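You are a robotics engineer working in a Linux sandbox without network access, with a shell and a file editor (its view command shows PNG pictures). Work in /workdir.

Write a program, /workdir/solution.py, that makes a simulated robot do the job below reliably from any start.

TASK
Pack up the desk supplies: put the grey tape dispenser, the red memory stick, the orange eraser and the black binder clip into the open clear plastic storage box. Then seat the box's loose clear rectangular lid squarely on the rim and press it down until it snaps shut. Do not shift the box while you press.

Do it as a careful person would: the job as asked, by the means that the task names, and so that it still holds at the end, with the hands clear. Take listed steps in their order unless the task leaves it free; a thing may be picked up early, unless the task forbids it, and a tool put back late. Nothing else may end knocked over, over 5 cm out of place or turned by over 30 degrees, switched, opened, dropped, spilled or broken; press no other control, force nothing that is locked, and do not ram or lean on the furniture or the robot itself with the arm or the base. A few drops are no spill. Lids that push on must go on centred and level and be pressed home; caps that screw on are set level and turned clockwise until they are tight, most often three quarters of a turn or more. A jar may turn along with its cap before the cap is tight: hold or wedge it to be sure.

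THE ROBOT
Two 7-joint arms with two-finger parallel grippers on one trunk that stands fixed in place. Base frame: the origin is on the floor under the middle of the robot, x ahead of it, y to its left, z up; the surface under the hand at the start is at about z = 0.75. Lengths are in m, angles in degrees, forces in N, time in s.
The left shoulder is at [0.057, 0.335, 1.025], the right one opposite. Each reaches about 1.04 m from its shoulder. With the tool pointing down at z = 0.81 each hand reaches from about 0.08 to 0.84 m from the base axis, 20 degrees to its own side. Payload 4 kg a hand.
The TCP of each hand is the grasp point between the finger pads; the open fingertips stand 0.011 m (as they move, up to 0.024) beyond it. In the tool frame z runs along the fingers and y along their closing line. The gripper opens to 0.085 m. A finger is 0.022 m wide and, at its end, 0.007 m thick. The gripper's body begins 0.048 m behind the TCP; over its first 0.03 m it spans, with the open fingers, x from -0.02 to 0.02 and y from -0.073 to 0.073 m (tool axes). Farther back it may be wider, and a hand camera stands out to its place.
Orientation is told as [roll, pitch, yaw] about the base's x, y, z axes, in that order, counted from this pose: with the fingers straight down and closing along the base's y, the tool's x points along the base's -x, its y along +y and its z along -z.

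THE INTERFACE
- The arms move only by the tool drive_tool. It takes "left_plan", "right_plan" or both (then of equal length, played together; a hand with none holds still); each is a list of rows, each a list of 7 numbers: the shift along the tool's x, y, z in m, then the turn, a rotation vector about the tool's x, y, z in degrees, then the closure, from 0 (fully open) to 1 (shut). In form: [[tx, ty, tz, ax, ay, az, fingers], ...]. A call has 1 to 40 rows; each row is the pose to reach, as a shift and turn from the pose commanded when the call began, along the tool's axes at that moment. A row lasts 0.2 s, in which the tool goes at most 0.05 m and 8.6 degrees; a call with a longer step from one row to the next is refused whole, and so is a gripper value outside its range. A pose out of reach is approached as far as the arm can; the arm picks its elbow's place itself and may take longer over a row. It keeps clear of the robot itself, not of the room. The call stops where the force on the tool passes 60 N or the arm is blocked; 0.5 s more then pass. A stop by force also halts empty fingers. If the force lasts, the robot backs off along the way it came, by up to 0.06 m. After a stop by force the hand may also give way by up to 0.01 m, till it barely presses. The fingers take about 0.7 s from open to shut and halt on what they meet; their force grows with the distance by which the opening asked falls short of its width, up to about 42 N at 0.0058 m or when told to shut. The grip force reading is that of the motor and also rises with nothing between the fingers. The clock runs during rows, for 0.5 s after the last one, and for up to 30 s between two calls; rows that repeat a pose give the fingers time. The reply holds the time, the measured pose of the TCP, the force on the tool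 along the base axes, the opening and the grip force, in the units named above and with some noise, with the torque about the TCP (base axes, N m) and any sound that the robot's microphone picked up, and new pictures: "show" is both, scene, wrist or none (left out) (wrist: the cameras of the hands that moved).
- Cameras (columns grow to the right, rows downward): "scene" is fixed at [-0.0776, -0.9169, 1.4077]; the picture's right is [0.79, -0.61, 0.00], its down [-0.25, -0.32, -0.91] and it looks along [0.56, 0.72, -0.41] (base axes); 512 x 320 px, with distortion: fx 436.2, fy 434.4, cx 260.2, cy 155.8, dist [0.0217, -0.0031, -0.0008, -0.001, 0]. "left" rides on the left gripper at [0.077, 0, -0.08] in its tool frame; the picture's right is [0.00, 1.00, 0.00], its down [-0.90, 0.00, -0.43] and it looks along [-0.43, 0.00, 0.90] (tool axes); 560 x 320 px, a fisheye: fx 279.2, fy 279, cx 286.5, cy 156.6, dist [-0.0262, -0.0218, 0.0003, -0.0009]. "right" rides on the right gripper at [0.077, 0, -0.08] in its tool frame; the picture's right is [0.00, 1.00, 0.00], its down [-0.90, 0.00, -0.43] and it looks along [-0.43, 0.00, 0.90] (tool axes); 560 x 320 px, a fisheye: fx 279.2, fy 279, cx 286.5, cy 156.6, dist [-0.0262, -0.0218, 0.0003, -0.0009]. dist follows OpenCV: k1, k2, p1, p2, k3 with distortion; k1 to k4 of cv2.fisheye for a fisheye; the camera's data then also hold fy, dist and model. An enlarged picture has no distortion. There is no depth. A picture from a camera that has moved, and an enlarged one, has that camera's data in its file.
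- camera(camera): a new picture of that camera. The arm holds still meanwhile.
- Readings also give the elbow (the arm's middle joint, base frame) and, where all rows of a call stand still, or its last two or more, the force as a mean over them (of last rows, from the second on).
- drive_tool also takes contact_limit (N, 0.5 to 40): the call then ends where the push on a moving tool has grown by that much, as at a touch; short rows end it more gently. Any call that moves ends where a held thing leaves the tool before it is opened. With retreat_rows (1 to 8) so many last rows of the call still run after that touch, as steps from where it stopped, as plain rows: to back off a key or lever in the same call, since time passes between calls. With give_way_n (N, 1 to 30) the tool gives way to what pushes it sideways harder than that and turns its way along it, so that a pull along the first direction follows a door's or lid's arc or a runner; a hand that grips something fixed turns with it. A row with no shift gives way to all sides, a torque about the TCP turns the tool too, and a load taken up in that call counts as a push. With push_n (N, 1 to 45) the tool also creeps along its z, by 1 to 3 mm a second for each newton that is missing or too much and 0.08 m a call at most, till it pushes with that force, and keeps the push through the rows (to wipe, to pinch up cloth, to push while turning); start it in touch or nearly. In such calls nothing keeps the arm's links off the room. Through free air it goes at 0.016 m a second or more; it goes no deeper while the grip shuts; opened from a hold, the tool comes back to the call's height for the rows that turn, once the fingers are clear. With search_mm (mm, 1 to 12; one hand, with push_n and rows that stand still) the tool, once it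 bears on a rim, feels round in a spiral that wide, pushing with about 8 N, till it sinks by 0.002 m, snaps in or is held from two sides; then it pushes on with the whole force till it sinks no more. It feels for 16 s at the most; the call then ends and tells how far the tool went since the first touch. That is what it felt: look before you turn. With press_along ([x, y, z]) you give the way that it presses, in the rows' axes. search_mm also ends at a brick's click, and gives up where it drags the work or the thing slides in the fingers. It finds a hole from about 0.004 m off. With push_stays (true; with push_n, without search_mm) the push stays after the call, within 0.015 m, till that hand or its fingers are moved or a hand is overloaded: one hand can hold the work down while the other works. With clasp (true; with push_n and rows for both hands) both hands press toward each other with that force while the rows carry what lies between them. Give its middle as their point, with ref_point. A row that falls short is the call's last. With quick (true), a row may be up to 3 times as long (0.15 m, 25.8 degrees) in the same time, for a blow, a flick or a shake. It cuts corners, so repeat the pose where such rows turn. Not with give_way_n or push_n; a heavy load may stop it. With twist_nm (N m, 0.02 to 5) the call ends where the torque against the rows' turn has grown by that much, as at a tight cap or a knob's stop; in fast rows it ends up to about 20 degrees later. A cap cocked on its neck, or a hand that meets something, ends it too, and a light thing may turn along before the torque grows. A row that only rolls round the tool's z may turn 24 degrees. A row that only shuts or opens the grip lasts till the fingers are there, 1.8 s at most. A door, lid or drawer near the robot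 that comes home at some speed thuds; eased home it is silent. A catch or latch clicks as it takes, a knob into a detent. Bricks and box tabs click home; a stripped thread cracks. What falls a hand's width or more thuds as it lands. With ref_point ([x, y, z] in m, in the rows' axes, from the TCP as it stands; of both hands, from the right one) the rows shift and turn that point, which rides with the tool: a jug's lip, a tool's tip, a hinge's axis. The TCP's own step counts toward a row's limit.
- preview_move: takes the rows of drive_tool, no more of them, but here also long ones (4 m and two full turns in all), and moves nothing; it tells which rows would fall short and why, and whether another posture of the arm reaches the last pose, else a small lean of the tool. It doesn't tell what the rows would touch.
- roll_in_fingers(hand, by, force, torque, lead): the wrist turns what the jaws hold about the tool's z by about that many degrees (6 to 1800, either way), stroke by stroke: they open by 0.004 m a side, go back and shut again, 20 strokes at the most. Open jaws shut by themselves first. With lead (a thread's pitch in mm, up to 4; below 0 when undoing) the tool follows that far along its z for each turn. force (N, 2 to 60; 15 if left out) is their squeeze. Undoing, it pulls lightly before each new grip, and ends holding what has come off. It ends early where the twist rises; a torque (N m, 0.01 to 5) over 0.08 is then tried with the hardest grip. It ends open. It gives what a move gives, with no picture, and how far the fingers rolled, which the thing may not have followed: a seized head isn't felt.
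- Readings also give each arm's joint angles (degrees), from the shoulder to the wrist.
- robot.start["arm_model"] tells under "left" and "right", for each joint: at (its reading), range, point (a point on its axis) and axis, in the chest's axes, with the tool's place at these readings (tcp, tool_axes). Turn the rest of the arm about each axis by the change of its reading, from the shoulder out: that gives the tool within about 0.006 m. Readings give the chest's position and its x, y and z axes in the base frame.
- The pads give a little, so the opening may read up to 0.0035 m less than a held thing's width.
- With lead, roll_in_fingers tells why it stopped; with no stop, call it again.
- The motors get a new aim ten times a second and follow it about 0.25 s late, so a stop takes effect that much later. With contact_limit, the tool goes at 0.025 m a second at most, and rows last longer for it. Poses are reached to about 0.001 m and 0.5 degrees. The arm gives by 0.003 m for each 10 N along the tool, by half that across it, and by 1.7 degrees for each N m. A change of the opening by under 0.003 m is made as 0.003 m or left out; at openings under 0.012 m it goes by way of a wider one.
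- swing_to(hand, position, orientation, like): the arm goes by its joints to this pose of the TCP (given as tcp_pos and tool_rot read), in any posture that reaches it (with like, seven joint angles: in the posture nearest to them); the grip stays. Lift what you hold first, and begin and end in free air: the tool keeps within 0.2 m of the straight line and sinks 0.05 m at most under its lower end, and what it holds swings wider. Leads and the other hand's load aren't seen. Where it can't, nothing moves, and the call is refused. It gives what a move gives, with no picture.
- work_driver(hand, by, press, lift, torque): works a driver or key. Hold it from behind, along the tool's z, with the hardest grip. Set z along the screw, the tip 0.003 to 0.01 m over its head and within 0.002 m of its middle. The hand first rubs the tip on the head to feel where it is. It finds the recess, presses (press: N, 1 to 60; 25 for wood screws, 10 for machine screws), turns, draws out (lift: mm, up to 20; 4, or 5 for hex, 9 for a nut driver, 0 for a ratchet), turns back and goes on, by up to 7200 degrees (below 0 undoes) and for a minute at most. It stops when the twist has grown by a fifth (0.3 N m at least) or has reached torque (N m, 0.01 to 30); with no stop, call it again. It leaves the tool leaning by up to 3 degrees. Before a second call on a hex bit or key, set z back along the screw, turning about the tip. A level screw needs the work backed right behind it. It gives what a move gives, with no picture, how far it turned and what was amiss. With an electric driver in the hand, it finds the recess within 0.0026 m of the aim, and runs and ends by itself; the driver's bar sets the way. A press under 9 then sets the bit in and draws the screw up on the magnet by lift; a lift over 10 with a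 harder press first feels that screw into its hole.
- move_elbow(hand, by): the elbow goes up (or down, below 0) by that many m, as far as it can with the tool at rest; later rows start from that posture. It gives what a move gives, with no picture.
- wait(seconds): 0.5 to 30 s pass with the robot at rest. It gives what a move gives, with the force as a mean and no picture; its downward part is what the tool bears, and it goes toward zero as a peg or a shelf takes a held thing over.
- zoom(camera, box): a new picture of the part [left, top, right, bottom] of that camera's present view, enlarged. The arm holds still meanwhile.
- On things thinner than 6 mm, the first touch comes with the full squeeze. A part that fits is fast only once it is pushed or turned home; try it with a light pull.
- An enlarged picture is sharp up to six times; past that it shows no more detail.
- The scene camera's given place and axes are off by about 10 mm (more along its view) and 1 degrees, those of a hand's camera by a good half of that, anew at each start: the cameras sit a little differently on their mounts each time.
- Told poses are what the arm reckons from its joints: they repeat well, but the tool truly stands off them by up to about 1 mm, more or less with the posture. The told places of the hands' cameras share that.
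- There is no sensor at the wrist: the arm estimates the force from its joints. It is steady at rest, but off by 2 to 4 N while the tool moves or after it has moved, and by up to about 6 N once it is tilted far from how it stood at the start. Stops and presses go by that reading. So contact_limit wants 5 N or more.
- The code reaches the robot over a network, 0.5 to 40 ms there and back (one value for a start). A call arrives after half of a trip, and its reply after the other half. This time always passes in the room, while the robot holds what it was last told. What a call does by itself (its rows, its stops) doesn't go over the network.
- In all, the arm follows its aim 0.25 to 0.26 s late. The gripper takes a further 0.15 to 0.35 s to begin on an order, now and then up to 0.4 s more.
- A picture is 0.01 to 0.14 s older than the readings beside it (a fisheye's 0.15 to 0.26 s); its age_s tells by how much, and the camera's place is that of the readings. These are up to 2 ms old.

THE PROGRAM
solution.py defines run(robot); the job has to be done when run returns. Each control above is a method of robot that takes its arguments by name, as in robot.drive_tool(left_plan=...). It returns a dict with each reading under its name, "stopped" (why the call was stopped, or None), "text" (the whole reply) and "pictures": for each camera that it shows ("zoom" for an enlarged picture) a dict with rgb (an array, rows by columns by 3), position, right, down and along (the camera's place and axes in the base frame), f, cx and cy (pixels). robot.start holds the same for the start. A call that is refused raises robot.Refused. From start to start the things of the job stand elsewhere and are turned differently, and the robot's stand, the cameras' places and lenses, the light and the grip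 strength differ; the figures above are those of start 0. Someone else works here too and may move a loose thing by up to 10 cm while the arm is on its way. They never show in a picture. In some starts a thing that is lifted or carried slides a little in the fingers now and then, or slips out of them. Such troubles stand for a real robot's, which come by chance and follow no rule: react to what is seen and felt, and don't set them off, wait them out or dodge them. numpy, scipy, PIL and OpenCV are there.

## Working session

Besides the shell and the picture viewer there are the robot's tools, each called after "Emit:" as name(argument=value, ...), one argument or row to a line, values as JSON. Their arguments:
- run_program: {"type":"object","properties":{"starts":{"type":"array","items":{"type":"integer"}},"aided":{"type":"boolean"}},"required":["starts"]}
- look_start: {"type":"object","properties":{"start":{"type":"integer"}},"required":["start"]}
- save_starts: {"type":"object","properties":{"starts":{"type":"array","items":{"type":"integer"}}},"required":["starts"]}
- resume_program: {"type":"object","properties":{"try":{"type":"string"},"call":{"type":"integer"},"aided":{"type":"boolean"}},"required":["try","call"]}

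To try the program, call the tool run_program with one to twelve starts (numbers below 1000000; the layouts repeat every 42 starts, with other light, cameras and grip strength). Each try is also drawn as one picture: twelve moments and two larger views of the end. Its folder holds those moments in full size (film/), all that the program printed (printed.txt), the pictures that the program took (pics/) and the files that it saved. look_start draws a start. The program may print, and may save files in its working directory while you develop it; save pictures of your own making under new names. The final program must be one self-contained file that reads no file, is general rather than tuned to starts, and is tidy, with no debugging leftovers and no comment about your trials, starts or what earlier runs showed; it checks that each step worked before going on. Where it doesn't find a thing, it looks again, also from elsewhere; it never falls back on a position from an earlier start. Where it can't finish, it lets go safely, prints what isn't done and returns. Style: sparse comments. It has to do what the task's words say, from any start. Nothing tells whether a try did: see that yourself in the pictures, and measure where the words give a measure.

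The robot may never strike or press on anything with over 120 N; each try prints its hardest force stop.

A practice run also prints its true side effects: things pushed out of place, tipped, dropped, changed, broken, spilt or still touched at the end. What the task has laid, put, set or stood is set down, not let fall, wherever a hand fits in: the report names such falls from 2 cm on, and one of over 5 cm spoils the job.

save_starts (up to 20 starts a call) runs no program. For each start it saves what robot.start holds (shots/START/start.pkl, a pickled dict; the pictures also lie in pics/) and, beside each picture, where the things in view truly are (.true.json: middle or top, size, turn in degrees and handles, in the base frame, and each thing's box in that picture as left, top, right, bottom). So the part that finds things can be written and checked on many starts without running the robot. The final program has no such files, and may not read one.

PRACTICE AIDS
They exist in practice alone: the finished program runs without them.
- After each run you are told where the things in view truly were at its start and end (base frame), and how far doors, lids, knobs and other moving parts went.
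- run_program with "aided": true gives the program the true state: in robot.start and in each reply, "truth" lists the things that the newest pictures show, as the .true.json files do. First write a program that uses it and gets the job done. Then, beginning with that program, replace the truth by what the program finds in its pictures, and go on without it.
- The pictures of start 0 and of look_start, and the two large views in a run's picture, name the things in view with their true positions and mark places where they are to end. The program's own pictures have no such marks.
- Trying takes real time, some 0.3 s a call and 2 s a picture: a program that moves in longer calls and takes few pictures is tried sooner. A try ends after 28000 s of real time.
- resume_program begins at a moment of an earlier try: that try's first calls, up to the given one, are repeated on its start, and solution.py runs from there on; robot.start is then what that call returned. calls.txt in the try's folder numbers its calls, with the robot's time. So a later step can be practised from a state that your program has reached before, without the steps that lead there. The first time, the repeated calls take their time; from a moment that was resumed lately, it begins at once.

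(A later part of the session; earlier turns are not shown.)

Emit:
run_program(
  starts=[0,1,3,4],
  aided=true,
)

```text
start 0: the program ran to its end; ended at 392 s after 166 calls; force stops 0; side effects: none; picture: runs/023_start0/film.png
truly, at the start (base frame, m): tape dispenser middle [0.507, -0.267, 0.786], turned 55.0 degrees; storage box middle [0.768, -0.091, 0.801], turned -104.0 degrees; memory stick middle [0.518, 0.179, 0.755], turned 144.0 degrees; eraser middle [0.588, -0.011, 0.756], turned 78.0 degrees; binder clip middle [0.578, 0.447, 0.758], turned -168.0 degrees
truly, at the end (base frame, m): tape dispenser middle [0.788, -0.106, 0.79], turned 76.0 degrees; storage box middle [0.788, -0.099, 0.801], turned -106.0 degrees; memory stick middle [0.861, -0.048, 0.759], turned -98.0 degrees; eraser middle [0.746, -0.072, 0.76], turned -106.0 degrees; binder clip middle [0.841, -0.035, 0.766], turned 174.0 degrees
truly, parts that move: stapler arm turns from -22 (shut) to 0 (open) degrees: -22 at the start, -22 to -22 on the way, -22 at the end; clip box lid turns from 0 (shut) to 150 (open) degrees: -0 at the start, -0 to -0 on the way, -0 at the end; clear report folder cover flap turns from 0 (shut) to 180 (open) degrees: -0 at the start, -0 to -0 on the way, -0 at the end; left cable flap turns from 0 (shut) to 100 (open) degrees: -0 at the start, -0 to -0 on the way, -0 at the end
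calls 166 pics 40 cpu 25

start 1: the program ran to its end; ended at 551 s after 241 calls; force stops 0; side effects: none; picture: runs/023_start1/film.png
truly, at the start (base frame, m): tape dispenser middle [0.558, -0.388, 0.786], turned -157.0 degrees; storage box middle [0.756, -0.127, 0.801], turned 5.0 degrees; memory stick middle [0.698, 0.229, 0.755], turned -164.0 degrees; eraser middle [0.727, -0.288, 0.756], turned 173.0 degrees; binder clip middle [0.732, 0.126, 0.758], turned 146.0 degrees
truly, at the end (base frame, m): tape dispenser middle [0.756, -0.1, 0.79], turned -173.0 degrees; storage box middle [0.75, -0.104, 0.801], turned 7.0 degrees; memory stick middle [0.685, -0.159, 0.759], turned 0.0 degrees; eraser middle [0.763, -0.156, 0.76], turned -172.0 degrees; binder clip middle [0.431, -0.042, 0.758], turned 90.0 degrees
truly, parts that move: stapler arm turns from -22 (shut) to 0 (open) degrees: -22 at the start, -22 to -22 on the way, -22 at the end; clip box lid turns from 0 (shut) to 150 (open) degrees: -0 at the start, -0 to -0 on the way, -0 at the end; clear report folder cover flap turns from 0 (shut) to 180 (open) degrees: -0 at the start, -0 to -0 on the way, -0 at the end; left cable flap turns from 0 (shut) to 100 (open) degrees: -0 at the start, -0 to -0 on the way, -0 at the end
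Not done: the binder clip was not found
calls 241 pics 71 cpu 34

start 3: the program ran to its end; ended at 274 s after 135 calls; force stops 0; side effects: none; picture: runs/023_start3/film.png
truly, at the start (base frame, m): tape dispenser middle [0.573, -0.162, 0.786], turned 123.0 degrees; storage box middle [0.771, -0.091, 0.801], turned 103.0 degrees; memory stick middle [0.589, 0.339, 0.755], turned -53.0 degrees; eraser middle [0.72, -0.302, 0.756], turned 84.0 degrees; binder clip middle [0.516, 0.122, 0.758], turned -150.0 degrees
truly, at the end (base frame, m): tape dispenser middle [0.822, -0.091, 0.79], turned -77.0 degrees; storage box middle [0.799, -0.084, 0.801], turned 103.0 degrees; memory stick middle [0.76, -0.083, 0.77], turned -6.0 degrees; eraser middle [0.779, -0.105, 0.774], turned 92.0 degrees; binder clip middle [0.516, 0.122, 0.758], turned -150.0 degrees
truly, parts that move: stapler arm turns from -22 (shut) to 0 (open) degrees: -22 at the start, -22 to -22 on the way, -22 at the end; clip box lid turns from 0 (shut) to 150 (open) degrees: -0 at the start, -0 to -0 on the way, -0 at the end; clear report folder cover flap turns from 0 (shut) to 180 (open) degrees: -0 at the start, -0 to -0 on the way, -0 at the end
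Not done: the eraser was not found
calls 135 pics 43 cpu 22

start 4: the program ran to its end; ended at 431 s after 191 calls; force stops 0; side effects: binder clip was dropped, not set down; binder clip was let fall 11 cm into its place; picture: runs/023_start4/film.png
truly, at the start (base frame, m): tape dispenser middle [0.686, -0.383, 0.786], turned -35.0 degrees; storage box middle [0.79, -0.05, 0.801], turned 41.0 degrees; memory stick middle [0.618, 0.122, 0.755], turned 2.0 degrees; eraser middle [0.556, -0.078, 0.756], turned 114.0 degrees; binder clip middle [0.595, 0.231, 0.758], turned 125.0 degrees
truly, at the end (base frame, m): tape dispenser middle [0.811, -0.072, 0.79], turned 35.0 degrees; storage box middle [0.802, -0.075, 0.801], turned 34.0 degrees; memory stick middle [0.768, -0.152, 0.759], turned 37.0 degrees; eraser middle [0.794, -0.022, 0.76], turned -146.0 degrees; binder clip middle [0.378, 0.013, 0.775], turned -178.0 degrees
truly, parts that move: stapler arm turns from -22 (shut) to 0 (open) degrees: -22 at the start, -22 to -22 on the way, -22 at the end; clip box lid turns from 0 (shut) to 150 (open) degrees: -0 at the start, -0 to -0 on the way, -0 at the end; clear report folder cover flap turns from 0 (shut) to 180 (open) degrees: -0 at the start, -0 to -0 on the way, -0 at the end; left cable flap turns from 0 (shut) to 100 (open) degrees: -0 at the start, -0 to -0 on the way, -0 at the end
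Not done: the binder clip was not found
calls 191 pics 56 cpu 33
```

```bash
cd /workdir; awk '/close look tape/{f=1} f' runs/023_start0/log.txt | cut -c1-200 | head -40
```

```text
#29 t58 close look tape dispenser <tape d 0.506,-0.267,55 err -0.5,-0.4,0.0> 0.1125
#29 t58 plan tape dispenser right False 0.0120 0.0059 [0.08 18.1 -1.35 0 0.43 -0.04 -0 0.27 -0.12 -0.55 0.29]
#31 t61 pre-grasp <tape d 0.507,-0.265,55 err -0.2,1.9,0.0> 0.0330
#34 t70 gripped 0.0583 0.0580 <tape d 0.506,-0.267,55 err -0.5,-0.4,0.0>
#35 t70    TRUE tape dispenser [0.496, -0.281, 0.913] 55 tilt 0 [0.877, 0.949]
#36 t72    TRUE tape dispenser [0.763, -0.108, 0.913] 77 tilt 1 [0.876, 0.95]
#37 t75    TRUE tape dispenser [0.766, -0.099, 0.792] 77 tilt 1 [0.755, 0.828]
#37 t80 put 0.0005 0.0583 [0.8 -0.6 -5.1] <tape d 0.766,-0.098,77 err 0.2,0.7,-0.3>
#41 t86 close look tape dispenser <tape d 0.766,-0.096,77 err -0.9,1.6,0.0> 0.2157
#41 t86 follow box <storag 0.767,-0.089,77 err -0.5,1.9,0.5> 0.8396
#41 t86 room <tape d 0.766,-0.096,77 err -0.9,1.6,0.0> [-0.00743 -0.000377 -0.015] 0.4743
#41 t86 nudge right 0.0059 0.0366
#44 t97    TRUE tape dispenser [0.801, -0.106, 0.79] 77 tilt 0 [0.754, 0.826]
#44 t97    TRUE storage box [0.802, -0.099, 0.801] -104 tilt 0 [0.75, 0.852]
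#44 t99 nudged [-0.000548 0.000327 0.000359] [-1.6 1.4 2.4]
#45 t99    TRUE tape dispenser [0.775, -0.1, 0.79] 76 tilt 0 [0.754, 0.826]
#45 t99    TRUE storage box [0.776, -0.093, 0.801] -105 tilt 0 [0.75, 0.852]
#48 t104 close look tape dispenser <tape d 0.775,-0.100,76 err 0.1,0.4,0.0> 0.2355
#48 t104 follow box <storag 0.775,-0.092,76 err -1.0,1.4,0.7> 0.8396
#48 t104 room <tape d 0.775,-0.100,76 err 0.1,0.4,0.0> [-0.00769 -0.00201 -0.015] 0.2755
#48 t104 nudge right 0.0060 0.0350
#51 t114    TRUE tape dispenser [0.809, -0.109, 0.79] 76 tilt 0 [0.754, 0.826]
#51 t114    TRUE storage box [0.809, -0.102, 0.801] -105 tilt 0 [0.75, 0.852]
#51 t116 nudged [-0.000513 -0.000586 0.000739] [-2.2 1.6 1.4]
#52 t116    TRUE tape dispenser [0.784, -0.104, 0.79] 75 tilt 0 [0.754, 0.826]
#52 t116    TRUE storage box [0.784, -0.097, 0.801] -106 tilt 0 [0.75, 0.852]
#55 t122 close look tape dispenser <tape d 0.784,-0.103,75 err 0.1,1.3,0.0> 0.2289
#55 t122 follow box <storag 0.783,-0.095,74 err -0.6,2.1,0.3> 0.8302
#55 t122 room <tape d 0.784,-0.103,75 err 0.1,1.3,0.0> [-0.00733 -0.00281 -0.015] 0.6543
#55 t122 nudge right 0.0060 0.0342
#58 t131    TRUE tape dispenser [0.817, -0.114, 0.79] 74 tilt 0 [0.754, 0.826]
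#58 t131    TRUE storage box [0.817, -0.106, 0.801] -107 tilt 0 [0.75, 0.852]
#58 t134 nudged [-7.34e-05 -9.97e-06 0.000706] [-0.9 -0.2 0.7]
#59 t134    TRUE tape dispenser [0.792, -0.108, 0.79] 73 tilt 0 [0.754, 0.826]
#59 t134    TRUE storage box [0.792, -0.101, 0.801] -108 tilt 0 [0.75, 0.852]
#62 t139 close look tape dispenser <tape d 0.792,-0.107,73 err 0.3,1.1,0.0> 0.2254
#62 t139 follow box <storag 0.791,-0.099,72 err -1.0,1.9,0.4> 0.8208
#65 t145 close look memory stick <memory 0.517,0.178,144 err -0.9,-0.8,0.5> 0.0780
#65 t145 plan memory stick right False -0.0202 -0.0017 [0.28 23.3 -2.72 0 0.14 -0.21 0.26 91.3 -11.3 -27.6 0.08]
#65 t145 aside right 0.0197 0.0151 [0.538 -0.106] onward right -0.0160 -0.0004
```

```bash
cd /workdir; ls; wc -l src/*; ls runs | tail -20; ls dev
```

```text
dev
pics
runs
shots
solution.py
src
start0
viz
   99 src/a_geom.py
   74 src/b_motion.py
  109 src/c_things.py
  315 src/d_vision.py
  244 src/e_plan.py
   94 src/f_lid.py
  184 src/g_site.py
  162 src/h_pack.py
  149 src/i_close.py
   15 src/z_run.py
 1445 total
020_start0
020_start1
020_start10
020_start11
020_start2
020_start3
020_start4
020_start5
020_start6
020_start7
020_start8
020_start9
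021_start0
022_start0
022_start1
022_start2
023_start0
023_start1
023_start3
023_start4
build.py
cam.py
common.py
crop.py
data.py
debug.py
exp.py
exp_survey.py
layouts.py
lib.py
mont.py
mounts.pkl
o1.py
o2.py
o3.py
o4.py
pics.py
shifts.json
sub.py
summ.py
t1.py
t2.py
t3.py
t4.py
t_B.py
t_N.py
t_cal.py
t_items.py
t_lay.py
t_lid.py
t_plan.py
t_plan2.py
t_plan3.py
t_rack.py
t_reg.py
t_surv.py
tile.py
v1.py
```

```bash
cd /workdir; cat src/a_geom.py src/b_motion.py src/c_things.py
```

```text
"""Packs four desk supplies into the storage box and snaps its lid shut."""
from itertools import product

import cv2
import numpy as np
from scipy import ndimage
from scipy.optimize import least_squares
from scipy.spatial.transform import Rotation

DESK = 0.750
UP = np.array([0.0, 0.0, 1.0])
DOWN_POSE = np.diag([-1.0, 1.0, -1.0])
HANDS = ("left", "right")
SIDE = {"left": 1, "right": -1}
SHOULDER = {"left": np.array([0.057, 0.335, 1.025]), "right": np.array([0.057, -0.335, 1.025])}
UPPER_ARM, FOREARM, HAND_LENGTH = 0.421, 0.314, 0.310
CAMERA_AT = np.array([0.077, 0.0, -0.08])
CAMERA_PITCH = 25.5
READY_JOINTS = (0, 20, 0, 70, 0, 60, 0)
FULL_OPENING, PAD_HALF_WIDTH = 0.085, 0.011


# ---------------------------------------------------------------- geometry

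def wrap(angle, period=360):
    return (angle + period / 2) % period - period / 2


def turn(vector):
    return Rotation.from_rotvec(vector, degrees=True).as_matrix()


def turn_z(angle):
    return turn(np.multiply.outer(angle, UP))


def heading(angle):
    a = np.radians(angle)
    return np.stack([np.cos(a), np.sin(a), np.zeros_like(a)], -1)


def bearing(vector):
    return np.degrees(np.arctan2(vector[..., 1], vector[..., 0]))


def point(xy, z):
    return np.array([xy[0], xy[1], z])


def leaning(lean, toward):
    """The turn that swings downward fingers by `lean` toward the bearing `toward`."""
    return turn(-np.asarray(lean)[..., None] * heading(np.asarray(toward) + 90.0))


def attitude(facing, lean=0.0, toward=0.0):
    """Tool axes with the camera on the side `facing` and the fingers leaning."""
    return leaning(lean, toward) @ turn_z(np.asarray(facing) + 180.0) @ DOWN_POSE


def from_rpy(rpy):
    return Rotation.from_euler("xyz", rpy, degrees=True).as_matrix() @ DOWN_POSE


def to_rpy(axes):
    return Rotation.from_matrix(axes @ DOWN_POSE).as_euler("xyz", degrees=True)


def tilt_and_facing(hand, place, axes):
    """Splits tool axes into a tilt vector and a facing unwrapped about the arm's bearing."""
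    normal = np.cross(-UP, axes[:, 2])
    sine = np.linalg.norm(normal)
    tilt = normal / max(sine, 1e-9) * np.degrees(np.arctan2(sine, -axes[2, 2]))
    arm = bearing(place - HAND_LENGTH * axes[:, 2] - SHOULDER[hand])
    return tilt, arm + wrap(bearing(turn(-tilt) @ axes[:, 0]) - arm)


def reach_margin(hand, place, axes, stretch=0.715):
    """How comfortably (m, below 0: not at all) the arm takes these poses with its elbow up."""
    fingers = axes[..., 2]
    wrist = place - HAND_LENGTH * fingers - SHOULDER[hand]
    span = np.linalg.norm(wrist, axis=-1)
    along = wrist / span[..., None]
    rise = UP - along * along[..., 2:]
    rise /= np.linalg.norm(rise, axis=-1, keepdims=True)
    cosine = np.clip((UPPER_ARM ** 2 + span ** 2 - FOREARM ** 2) / (2 * UPPER_ARM * span), -1, 1)[..., None]
    forearm = wrist - UPPER_ARM * (cosine * along + np.sqrt(1 - cosine ** 2) * rise)
    forearm /= np.linalg.norm(forearm, axis=-1, keepdims=True)

    def angle(a, b):
        size = np.linalg.norm(a, axis=-1) * np.linalg.norm(b, axis=-1) + 1e-9
        return np.degrees(np.arccos(np.clip((a * b).sum(-1) / size, -1, 1)))

    hinge = np.cross(forearm, fingers)
    bend = angle(forearm, fingers)
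    twist = angle(hinge, np.cross(UP, along))
    roll = angle(hinge, -axes[..., 1])
    slack = np.minimum.reduce([bend - 15, 108 - bend, 115 - twist, 148 - roll])
    return np.minimum.reduce([stretch - span, span - 0.33, slack * 0.002])



# ---------------------------------------------------------------- arms

def between(hand, start, end, step=0.045, spin=8.0, rows=None):
    """Evenly spaced poses up to `end`; the turn never goes round behind the wrist."""
    (tilt0, facing0), (tilt1, facing1) = tilt_and_facing(hand, *start), tilt_and_facing(hand, *end)
    sweep = np.hypot(np.linalg.norm(tilt1 - tilt0), facing1 - facing0) * 1.1
    rows = rows or int(max(np.linalg.norm(end[0] - start[0]) / step, sweep / spin)) + 1
    t = np.arange(1, rows + 1)[:, None] / rows
    axes = turn(tilt0 + (tilt1 - tilt0) * t) @ attitude(facing0 + (facing1 - facing0) * t[:, 0])
    return list(zip(start[0] + (end[0] - start[0]) * t, axes))


class Arms:
    """Cartesian moves in the base frame on top of the robot's relative rows."""

    def __init__(self, robot):
        self.robot = robot
        self.reply = robot.start
        self.closure = {hand: 0.0 for hand in HANDS}
        self.aim = {hand: self.pose(hand) for hand in HANDS}
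        self.snapped = self.lost = False

    def pose(self, hand):
        return np.array(self.reply[hand + "_tcp_pos"]), from_rpy(self.reply[hand + "_tool_rot"])

    def width(self, hand):
        return self.reply[hand + "_width"]

    def force(self, hand):
        return np.array(self.reply[hand + "_ft_force"])

    def rows(self, hand, poses):
        start, start_axes = self.aim[hand]
        return [[*map(float, start_axes.T @ (place - start)),
                 *map(float, Rotation.from_matrix(start_axes.T @ axes).as_rotvec(degrees=True)),
                 float(self.closure[hand])] for place, axes in poses]

    def play(self, paths, rest=0, **options):
        """Plays the paths together; False if the robot stopped or fell short."""
        paths = {hand: poses + poses[-1:] * rest for hand, poses in paths.items()}
        count = len(next(iter(paths.values())))
        size = 40 if count <= 40 else 30
        for first in range(0, count, size):
            parts = {hand: poses[first:first + size] for hand, poses in paths.items()}
            plans = {hand + "_plan": self.rows(hand, poses) for hand, poses in parts.items()}
            self.reply = self.robot.drive_tool(**plans, **options)
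            self.snapped |= "snap" in self.reply["text"]
            self.lost |= "left the tool" in self.reply["text"]
            halted = bool(self.reply["stopped"]) or "out of reach" in self.reply["text"]
            for hand, poses in parts.items():
                self.aim[hand] = self.pose(hand) if halted else poses[-1]
            if halted:
                return False
        return True

    def move(self, hand, place, axes=None, step=0.045, **options):
        end = place, self.aim[hand][1] if axes is None else axes
        return self.play({hand: between(hand, self.aim[hand], end, step)}, **options)

    def move_both(self, poses, step=0.045, **options):
        rows = max(len(between(hand, self.aim[hand], pose, step)) for hand, pose in poses.items())
        return self.play({hand: between(hand, self.aim[hand], pose, rows=rows) for hand, pose in poses.items()}, **options)

    def set_fingers(self, hand, width):
        self.closure[hand] = 1 - width / FULL_OPENING
        self.play({hand: [self.aim[hand]]}, rest=1)

    def swing(self, hand, place, axes):
        self.reply = self.robot.swing_to(hand=hand, position=[float(v) for v in place],
                                         orientation=[float(v) for v in to_rpy(axes)], like=list(READY_JOINTS))
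        self.aim[hand] = self.pose(hand)
        return not self.reply["stopped"]

# ---------------------------------------------------------------- things and the hand's shape

class Thing:
    """A rounded block standing on a level surface; `yaw` is the bearing of its length."""

    def __init__(self, name, size, corner=0.0, xy=(0.0, 0.0), yaw=0.0, foot=DESK):
        self.name, self.size, self.corner = name, np.array(size), corner
        self.xy, self.yaw, self.foot = np.array(xy[:2], float), float(yaw), foot

    def at(self, xy, yaw, foot=None):
        return Thing(self.name, self.size, self.corner, xy, yaw, self.foot if foot is None else foot)

    @property
    def top(self):
        return self.foot + self.size[2]

    @property
    def centre(self):
        return point(self.xy, self.foot + self.size[2] / 2)

    def outside(self, points):
        """Signed distance from the footprint."""
        c, s = np.cos(np.radians(self.yaw)).item(), np.sin(np.radians(self.yaw)).item()
        x, y = points[..., 0] - float(self.xy[0]), points[..., 1] - float(self.xy[1])
        u = abs(c * x + s * y) - float(self.size[0] / 2 - self.corner)
        v = abs(c * y - s * x) - float(self.size[1] / 2 - self.corner)
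        return np.sqrt(np.maximum(u, 0) ** 2 + np.maximum(v, 0) ** 2) + np.minimum(np.maximum(u, v), 0) - self.corner

    def gap(self, points):
        return np.maximum(self.outside(points), points[..., 2] - float(self.top))

    def outline(self, spacing):
        """Points round the footprint, from its middle and unturned, with their outward normals."""
        half = self.size[:2] / 2 - self.corner
        points, normals = [], []
        for side in range(4):
            normal, along = heading(90.0 * side), heading(90.0 * side + 90)
            out, run = half[side % 2], half[1 - side % 2]
            for t in np.linspace(-run, run, int(2 * run / spacing) + 2):
                points.append((out + self.corner) * normal + t * along)
                normals.append(normal)
            for angle in np.linspace(0, 90, int(1.57 * self.corner / spacing) + 2)[1:-1]:
                normals.append(heading(90.0 * side + angle))
                points.append(out * normal + run * along + self.corner * normals[-1])
        return np.array(points), np.array(normals)

    def shell(self, spacing=0.02):
        ring = self.outline(spacing)[0]
        return np.vstack([ring - UP * self.size[2] / 2, ring + UP * self.size[2] / 2])


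BOX = Thing("storage box", (0.228, 0.154, 0.102), 0.022)
LID = Thing("lid", (0.236, 0.162, 0.010), 0.026)
TAPE = Thing("tape dispenser", (0.150, 0.058, 0.072), 0.004)
STICK = Thing("memory stick", (0.065, 0.019, 0.011))
ERASER = Thing("eraser", (0.062, 0.022, 0.012))
CLIP = Thing("binder clip", (0.053, 0.032, 0.017))
BOX_WALL, BOX_TAPER, BOX_FLOOR = 0.003, 0.005, DESK + 0.004


def blocks(item):
    """The item's shape; the dispenser is a low base with a cutter, a hump and a roll on it."""
    if item.name != TAPE.name:
        return [item]
    return [Thing(item.name, size, 0.003, item.centre + ahead * heading(item.yaw), item.yaw, item.foot)
            for ahead, size in ((0.0, (0.150, 0.058, 0.037)), (-0.063, (0.024, 0.058, 0.060)),
                                (0.034, (0.056, 0.058, 0.054)), (-0.004, (0.130, 0.022, 0.072)))]


def finger_angle(width):
    return np.arccos((width / 2 - 0.0057) / 0.0575) - 0.8716


def fingertip(width):
    """How far the fingertips stand beyond the TCP."""
    angle = finger_angle(width)
    return 0.037 * np.sin(angle) + 0.044 * np.cos(angle) - 0.033


def hand_parts(width):
    """The gripper's fingers, links and camera as convex point sets in the tool frame."""
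    angle, tip, pad = finger_angle(width), fingertip(width), width / 2
    knee = (pad + 0.0255, tip - 0.051)
    crank = (0.0306 + 0.0315 * np.cos(angle) + 0.0038 * np.sin(angle),
             0.0315 * np.sin(angle) - 0.0038 * np.cos(angle) - 0.0835)
    chains = [[(0.011, pad, tip - 0.037), (0.011, pad, tip), (0.011, pad + 0.007, tip), (0.009, pad + 0.0135, tip - 0.009),
               (0.011, pad + 0.0135, tip - 0.037)],
              [(0.0195, pad + 0.006, tip - 0.039), (0.015, knee[0] + 0.005, knee[1] + 0.005), (0.015, knee[0] + 0.0065, knee[1]),
               (0.015, crank[0] + 0.0065, crank[1]), (0.015, crank[0] + 0.004, crank[1] - 0.006), (0.02, 0.03, -0.092),
               (0.02, 0.015, -0.075), (0.0195, pad, tip - 0.045)]]
    parts = []
    for chain in np.array(chains[0]), np.array(chains[1]):
        edge = np.vstack([np.linspace(a, b, int(np.linalg.norm(b - a) / 0.011) + 1, endpoint=False)
                          for a, b in zip(chain, np.roll(chain, -1, 0))])
        parts += [np.vstack([edge * (1, side, 1), edge * (-1, side, 1)]) for side in (1, -1)]
    for xs, ys, zs in (((-0.02, 0.02), (-0.03, 0, 0.03), (-0.049, -0.06, -0.072)),
                       ((0.064, 0.081, 0.098), (-0.014, 0.014), (-0.084, -0.1, -0.116)),
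                       ((-0.054, -0.04), (-0.015, 0.015), (-0.085, -0.103, -0.121)),
                       ((0.045, 0.079), (-0.046, 0, 0.046), (-0.137, -0.168))):
        parts.append(np.array([(x, y, z) for x in xs for y in ys for z in zs]))
    rings = ((0.03, -0.083), (0.0375, -0.095), (0.0375, -0.11), (0.0375, -0.125), (0.046, -0.14), (0.046, -0.17))
    parts.append(np.vstack([radius * heading(np.arange(0.0, 360, 30)) + UP * z for radius, z in rings]))
    return parts


def hand_points(width):
    return np.vstack(hand_parts(width))
```

```bash
cd /workdir; cat src/d_vision.py
```

```text
# ---------------------------------------------------------------- seeing

class View:
    """A hand camera's picture; `mount` (shift, then turn) corrects the camera's told place."""

    def __init__(self, picture, mount, hidden=()):
        self.picture, self.mount = picture, np.array(mount)
        self.told_axes = np.array([picture["right"], picture["down"], picture["along"]], float).T
        self.told_place = np.array(picture["position"], float)
        self.focal = np.array([picture["f"], picture.get("fy", picture["f"])])
        self.middle = np.array([picture["cx"], picture["cy"]])
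        self.angles = np.linspace(0, 1.25, 2000)
        self.radii = self.angles * (1 + sum(k * self.angles ** (2 * i + 2) for i, k in enumerate(picture["dist"])))
        rgb = np.asarray(picture["rgb"])
        rows, columns = np.indices(rgb.shape[:2])
        blind = (np.hypot(columns - self.middle[0], rows - self.middle[1]) > 0.93 * self.focal[0]).astype(np.uint8)
        for part in hidden:
            ahead = part[(part - self.told_place) @ self.told_axes[:, 2] > 0.02]
            if len(ahead) > 2:
                cv2.fillConvexPoly(blind, cv2.convexHull(self.project(ahead).astype(np.int32)), 1)
        margin = 9 if self.mount.any() else 31
        blind = cv2.dilate(blind, np.ones((margin, margin), np.uint8)) > 0
        self.colour = np.log(rgb.astype(np.float32) + 6)
        self.colour -= self.desk_colour(self.colour[~blind])
        self.colour[blind] = np.nan

    @staticmethod
    def desk_colour(pixels):
        light = pixels[pixels[:, 1] > np.percentile(pixels[:, 1], 80) - 0.5]
        warmth = light[:, 0] - light[:, 2]
        low, high = np.percentile(warmth, (45, 90))
        return np.median(light[(warmth >= low) & (warmth <= high)], 0)

    def camera(self, mount=None):
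        mount = self.mount if mount is None else mount
        return self.told_place + self.told_axes @ mount[:3], self.told_axes @ turn(mount[3:])

    def project(self, points):
        place, axes = self.camera()
        local = (points - place) @ axes
        off = np.hypot(local[..., 0], local[..., 1]) + 1e-12
        radius = np.interp(np.arctan2(off, local[..., 2]), self.angles, self.radii, right=3.0)
        return local[..., :2] * (radius / off)[..., None] * self.focal + self.middle

    def on_level(self, pixels, z, mount=None):
        place, axes = self.camera(mount)
        flat = (pixels - self.middle) / self.focal
        radius = np.linalg.norm(flat, axis=-1, keepdims=True) + 1e-12
        angle = np.interp(radius, self.radii, self.angles)
        rays = np.concatenate([flat / radius * np.sin(angle), np.cos(angle)], -1) @ axes.T
        return place + rays * ((z - place[2]) / rays[..., 2])[..., None]

    def sample(self, points):
        """Log colours relative to the desk's at a 2-d array of points; NaN where nothing is seen."""
        pixels = self.project(points).astype(np.float32)
        return cv2.remap(self.colour, pixels, None, cv2.INTER_LINEAR, borderValue=(np.nan,) * 3)


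def grid(centre, half, step, z, yaw=0.0):
    """Points on a level, indexed [along the yaw, across it]."""
    u, v = (np.arange(-round(h / step), round(h / step) + 1) * step for h in np.broadcast_to(half, 2))
    return point(centre, z) + u[:, None, None] * heading(yaw) + v[None, :, None] * heading(yaw + 90.0)


def plastic(colour):
    """Rises where the bluish clear plastic covers what lies behind it."""
    return colour[..., 2] - 0.5 * colour[..., 0]


def search_outline(view, shape, centre, half, step=0.005):
    """The pose within `half` of `centre` at which the shape's outline stands out most."""
    border = int(0.16 / step)
    levels = [grid(centre, np.add(half, border * step), step, z) for z in (shape.top, shape.foot)]
    images = [plastic(view.sample(level)) for level in levels]
    inner = levels[0][border:-border, border:-border]
    to_camera = (view.camera()[0] - inner).astype(np.float32)

    def shifted(image, offset):
        i, j = border + np.rint(offset[:2] / step).astype(int)
        return image[i:i + inner.shape[0], j:j + inner.shape[1]]

    best, found = -1.0, None
    for yaw in range(0, 180, 3):
        points, normals = (part @ turn_z(float(yaw)).T for part in shape.outline(0.022))
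        score = np.zeros(inner.shape[:2], np.float32)
        for spot, normal in zip(points, normals):
            steps = [shifted(image, spot - (0.006 + inset) * normal) - shifted(image, spot + (0.006 - inset) * normal)
                     for image, inset in zip(images, (0.0, BOX_TAPER * (shape.name == BOX.name)))]
            beyond = to_camera @ normal.astype(np.float32) > spot @ normal
            score += np.nan_to_num(np.clip(np.where(beyond, steps[1], steps[0]), -0.04, 0.08))
        if score.max() > best:
            best, found = score.max(), shape.at(inner.reshape(-1, 3)[score.argmax()], yaw)
    return found


def outline_edges(view, thing, reach):
    """Pixels and heights of the edge found within `reach` of the thing's outline, and how many were sought."""
    points, normals = (part @ turn_z(thing.yaw).T for part in thing.outline(0.007))
    points += point(thing.xy, thing.top)
    count = len(points)
    beyond = ((view.camera()[0] - points) * normals).sum(1) > -0.005
    if thing.name == BOX.name:
        points, normals = points[~beyond], normals[~beyond]
    else:
        points[:, 2] -= np.where(beyond, thing.size[2], 0.001)
    pixel = (view.camera()[0][2] - thing.top) / view.focal[0]
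    offsets = np.arange(-reach - 3 * pixel, reach + 3 * pixel, pixel / 3)
    lines = points[:, None] + offsets[:, None] * normals[:, None]
    tangents = np.cross(UP, normals)[:, None]
    profiles = np.mean([plastic(view.sample(lines + t * tangents)) for t in np.linspace(-0.003, 0.003, 5)], 0)
    slopes = -ndimage.gaussian_filter1d(profiles, 3.0, axis=1, order=1, mode="nearest", truncate=3.0)[:, 8:-8] * 7.5
    seen = np.isfinite(slopes).all(1)
    slopes, points, normals = slopes[seen], points[seen], normals[seen]
    peak = slopes.argmax(1)
    inner = np.clip(peak, 1, slopes.shape[1] - 2)
    before, top, after = (slopes[np.arange(len(peak)), inner + k] for k in (-1, 0, 1))
    clear = (peak == inner) & (top > 0.025)
    shift = offsets[8 + inner] + pixel / 3 * 0.5 * (after - before) / np.maximum(2 * top - before - after, 1e-9)
    edge = (points + shift[:, None] * normals)[clear]
    return view.project(edge), edge[:, 2], count


def fit_outline(views, thing, calibrate=False):
    """Refines the thing's pose on its edges in the views, and if asked the camera's mount as well.

    Returns the thing and the share of its outline that was found where it should be."""
    swell = 0.0
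    for reach in (0.016, 0.008, 0.004, 0.003):
        edges = [outline_edges(view, thing, reach) for view in views]
        if sum(len(heights) for _, heights, _ in edges) < 20:
            return thing, 0.0
        mount = views[0].mount

        def misfit(values):
            trial = thing.at(values[:2] / 1000, values[2])
            trial_mount = np.append(values[4:7] / 1000, values[7:]) if calibrate else None
            gaps = [trial.outside(view.on_level(pixels, heights, trial_mount)) * 1000 - values[3]
                    for view, (pixels, heights, _) in zip(views, edges)]
            return np.concatenate(gaps + [values[3:] * (0.5, 0.1, 0.1, 0.1, 1, 1, 1)[:len(values) - 3]])

        start = [*thing.xy * 1000, thing.yaw, swell] + ([*mount[:3] * 1000, *mount[3:]] if calibrate else [])
        fit = least_squares(misfit, start, loss="cauchy", f_scale=reach * 150, x_scale="jac", max_nfev=30)
        thing, swell = thing.at(fit.x[:2] / 1000, fit.x[2]), fit.x[3]
        for view in views if calibrate else ():
            view.mount = np.append(fit.x[4:7] / 1000, fit.x[7:])
    return thing, float((abs(fit.fun) < 1.0).sum() / sum(count for _, _, count in edges))


def redness(colour):
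    return colour[..., 0] - colour[..., 1]


def yellowness(colour):
    return colour[..., 1] - colour[..., 2]


def desk_like(colour):
    return (abs(redness(colour)) < 0.12) & (abs(yellowness(colour) + 0.01) < 0.12) & (colour[..., 1] > -0.65)


def patch_masks(kind, colour, step):
    """Masks that may hold the small item's telling patch of colour."""
    red, yellow, light = redness(colour), yellowness(colour), colour[..., 1]
    if kind.name == STICK.name:
        return [(red > level) & (yellow < 0.08) for level in (0.5, 0.32)]
    if kind.name == ERASER.name:
        return [(red > level) & (yellow > 0.1) for level in (0.33, 0.22)]
    around = cv2.morphologyEx(np.nan_to_num(light, nan=-3), cv2.MORPH_CLOSE, np.ones((int(0.045 / step),) * 2, np.uint8))
    return [(light < around - level) & (red < 0.2) for level in (0.95, 0.75, 0.55)]


# The patch at each small item's rear end: its longer and shorter side, and the height it is seen at.
PATCH = {STICK.name: (0.051, 0.019, 0.009), ERASER.name: (0.038, 0.022, 0.010), CLIP.name: (0.032, 0.020, 0.012)}


def find_patches(view, kind, centre, half, step):
    length, width, height = PATCH[kind.name]
    crosswise = kind.name == CLIP.name
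    level = grid(centre, half, step, DESK + height)
    colour = cv2.GaussianBlur(view.sample(level), None, 0.0008 / step)
    unseen, on_desk = np.isnan(colour[..., 0]), desk_like(colour)
    for mask in patch_masks(kind, colour, step):
        mask = cv2.morphologyEx(mask.astype(np.uint8), cv2.MORPH_CLOSE, np.ones((3, 3), np.uint8))
        for contour in cv2.findContours(mask, cv2.RETR_EXTERNAL, cv2.CHAIN_APPROX_NONE)[0]:
            if not 0.3 < cv2.contourArea(contour) * step ** 2 / (length * width) < 2.6:
                continue
            blob = cv2.drawContours(np.zeros_like(mask), [contour], 0, 1, -1)
            spots = level[blob > 0][:, :2]
            spread, directions = np.linalg.eigh(np.cov(spots.T))
            sizes = np.sqrt(12 * spread[::-1])
            ring = cv2.dilate(blob, np.ones((2 * int(0.012 / step) + 1,) * 2, np.uint8)) > blob
            badness = (2 * abs(np.log(sizes[0] / length)) + 0.8 * abs(np.log(sizes[1] / width))
                       + 2 * abs(1 - len(spots) * step ** 2 / sizes.prod()) + 2 * unseen[ring].mean())
            if crosswise:
                inside = colour[blob > 0]
                badness += (1.5 * max(0.0, 0.8 - on_desk[ring].mean()) + 5 * max(0.0, np.median(redness(inside)) + 0.02)
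                            + 2 * max(0.0, np.median(inside[:, 1]) + 0.8))
            if badness < 1:
                xy, yaw, own = spots.mean(0), bearing(directions[:, 1 - crosswise]), sizes[1] if crosswise else length + 0.001
                yaw += 180 * (end_detail(view, xy, yaw + 180, own) > end_detail(view, xy, yaw, own))
                rear = xy - own / 2 * heading(yaw)[:2]
                if crosswise:
                    rear, yaw, contrast = fit_clip_back(view, rear, yaw)
                    badness = 0.6 * badness + max(0.0, 0.9 - contrast)
                yield kind.at(rear + kind.size[0] / 2 * heading(yaw)[:2], yaw, DESK), badness


def fit_clip_back(view, rear, yaw):
    """The nearby pose in which the edges of the clip's back are sharpest; a gleam on its top doesn't upset them."""
    half = CLIP.size[1] / 2
    edges = np.array([(0, y, 0, -1, 0, 0) for y in np.linspace(0.002 - half, half - 0.002, 10)]
                     + [(x, side * half, 0, 0, side, 0) for x in np.linspace(0.002, 0.013, 4) for side in (1, -1)])
    centres = grid(rear, 0.007, 0.001, DESK + 0.014).reshape(-1, 1, 3)
    inset = 2 * (view.camera()[0][2] - DESK) / view.focal[0]
    fits = []
    for angle in yaw + np.arange(-36.0, 37.0, 2.0):
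        outer, inner = (view.sample(centres + (edges[:, :3] + k * edges[:, 3:]) @ turn_z(angle).T)[..., 1] for k in (inset, -inset))
        contrast = np.tanh(np.nan_to_num(outer - inner) / 0.6).mean(1)
        fits.append((centres[contrast.argmax(), 0, :2], angle, contrast.max()))
    return max(fits, key=lambda fit: fit[2])


def end_detail(view, xy, yaw, length):
    """How much fine detail (a plug, a bare end, handles) lies just beyond one end of a patch."""
    beyond = grid(xy + (length / 2 + 0.009) * heading(yaw)[:2], (0.004, 0.016), 0.001, DESK + 0.007, yaw)
    return np.sort(np.nan_to_num(abs(np.diff(view.sample(beyond)[..., 1].mean(0), 2))))[-8:].mean()


def find_dispenser(view, centre, half, step, yaws):
    """The best match of a yellow strip of tape in a bluish grey frame."""
    level = grid(centre, np.add(half, 0.08), step, DESK + 0.058)
    colour = view.sample(level)
    yellow = np.nan_to_num(np.clip(yellowness(colour), -0.2, 0.28) * (redness(colour) < 0.15))
    window = grid((0, 0), 0.085, step, 0.0)
    matches = []
    for yaw in yaws:
        body, strip = (Thing("", size, yaw=yaw).outside(window) for size in ((0.142, 0.055, 0), (0.120, 0.019, 0)))
        strip, frame, beyond = (cv2.filter2D(yellow, -1, (part / part.sum()).astype(np.float32), borderType=cv2.BORDER_CONSTANT)
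                                for part in (strip < 0, (body < 0) & (strip > 0.003), (body > 0) & (body < 0.008)))
        match = np.minimum((strip - 1.3 * frame + 0.3 * beyond) / 0.38, strip / 0.16)
        matches.append((TAPE.at(level.reshape(-1, 3)[match.argmax()], yaw), 1.8 * max(0.0, 1 - match.max()), match.max()))
    return max(matches, key=lambda found: found[2])[:2]


def find_item(view, kind, centre, half, step):
    """Sightings of the item within `half` of `centre`, each with how badly it matches (0 to 1), best first."""
    if kind.name == TAPE.name:
        item, _ = find_dispenser(view, centre, half, 0.003, np.arange(0.0, 180, 6))
        item, badness = find_dispenser(view, item.xy, 0.01, step, item.yaw + np.arange(-5.0, 5.1, 1))
        light = np.nan_to_num(view.sample(grid(item.xy, (0.04, 0.02), 0.002, DESK + 0.048, item.yaw))[..., 1], nan=-0.7)
        beside_strip = light[:, [0, 1, 2, -3, -2, -1]]
        to_dark_hub = item.yaw + 180 * (beside_strip[:11].mean() < beside_strip[-11:].mean())
        found = [(item.at(item.xy + 0.004 * heading(to_dark_hub)[:2], to_dark_hub), badness)]
    else:
        found = find_patches(view, kind, centre, half, step)
    return sorted((sighting for sighting in found if sighting[1] < 1), key=lambda sighting: sighting[1])


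def find_front_edge(view):
    """How far ahead the desk begins on the robot's left."""
    level = grid((0.5, 0.28), (0.14, 0.2), 0.004, DESK)
    colour = view.sample(level)
    seen = np.isfinite(colour[..., 0])
    share = (desk_like(colour) & seen).sum(1) / np.maximum(seen.sum(1), 1)
    off_desk = np.nonzero((share < 0.5) & (seen.sum(1) > 10))[0]
    return level[off_desk.max() if len(off_desk) else 0, 0, 0]


class Clutter(Thing):
    """Other things on the desk, as a map of the distance to them."""

    STEP = 0.004

    def __init__(self, level, mask, height):
        super().__init__("clutter", (0.0, 0.0, height), xy=level[0, 0])
        self.distance = np.ones(mask.shape, np.float32)
        if mask.any():
            self.distance[:] = (ndimage.distance_transform_edt(~mask) - ndimage.distance_transform_edt(mask)) * self.STEP

    def outside(self, points):
        i, j = (np.clip(((points[..., k] - float(self.xy[k])) / self.STEP + 0.5).astype(int), 0, self.distance.shape[k] - 1)
                for k in (0, 1))
        return self.distance[i, j]


def without_specks(mask, size):
    return cv2.morphologyEx(mask.astype(np.uint8), cv2.MORPH_OPEN, np.ones((size, size), np.uint8))


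def find_tall_clutter(view, front_edge):
    """Large dark things such as a file rack, which is low at its front and tall behind."""
    level = grid((0.75, -0.1), (0.45, 0.7), Clutter.STEP, DESK)
    dark = (view.sample(level)[..., 1] < -1.0) & (level[..., 0] > front_edge + 0.05)
    dark = without_specks(cv2.morphologyEx(without_specks(dark, 3), cv2.MORPH_CLOSE, np.ones((3, 3), np.uint8)), 13)
    mask = np.zeros_like(dark)
    for contour in cv2.findContours(dark, cv2.RETR_EXTERNAL, cv2.CHAIN_APPROX_NONE)[0]:
        if cv2.contourArea(contour) * Clutter.STEP ** 2 > 0.01:
            cv2.fillConvexPoly(mask, cv2.convexHull(contour), 1)
    depth = level[..., 0] - level[..., 0][mask > 0].min(initial=9.0)
    return [Clutter(level, mask > 0, 0.102), Clutter(level, (mask > 0) & (depth > 0.11), 0.29)]


def find_low_clutter(view, front_edge, lid, known):
    """Whatever else lies on the lid's side of the desk."""
    level = grid((0.7, 0.25), (0.45, 0.65), Clutter.STEP, DESK)
    colour = view.sample(level)
    mask = (yellowness(colour) < -0.13) | (colour[..., 1] < -0.7)
    mask &= (level[..., 0] > front_edge + 0.015) & (level[..., 1] > lid.xy[1])
    camera = view.camera()[0]
    for thing in known:
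        for z in thing.foot, thing.top:
            mask &= thing.outside(camera + (level - camera) * (camera[2] - z) / (camera[2] - DESK)) > 0.02
    return Clutter(level, without_specks(mask, 3) > 0, 0.09)
```

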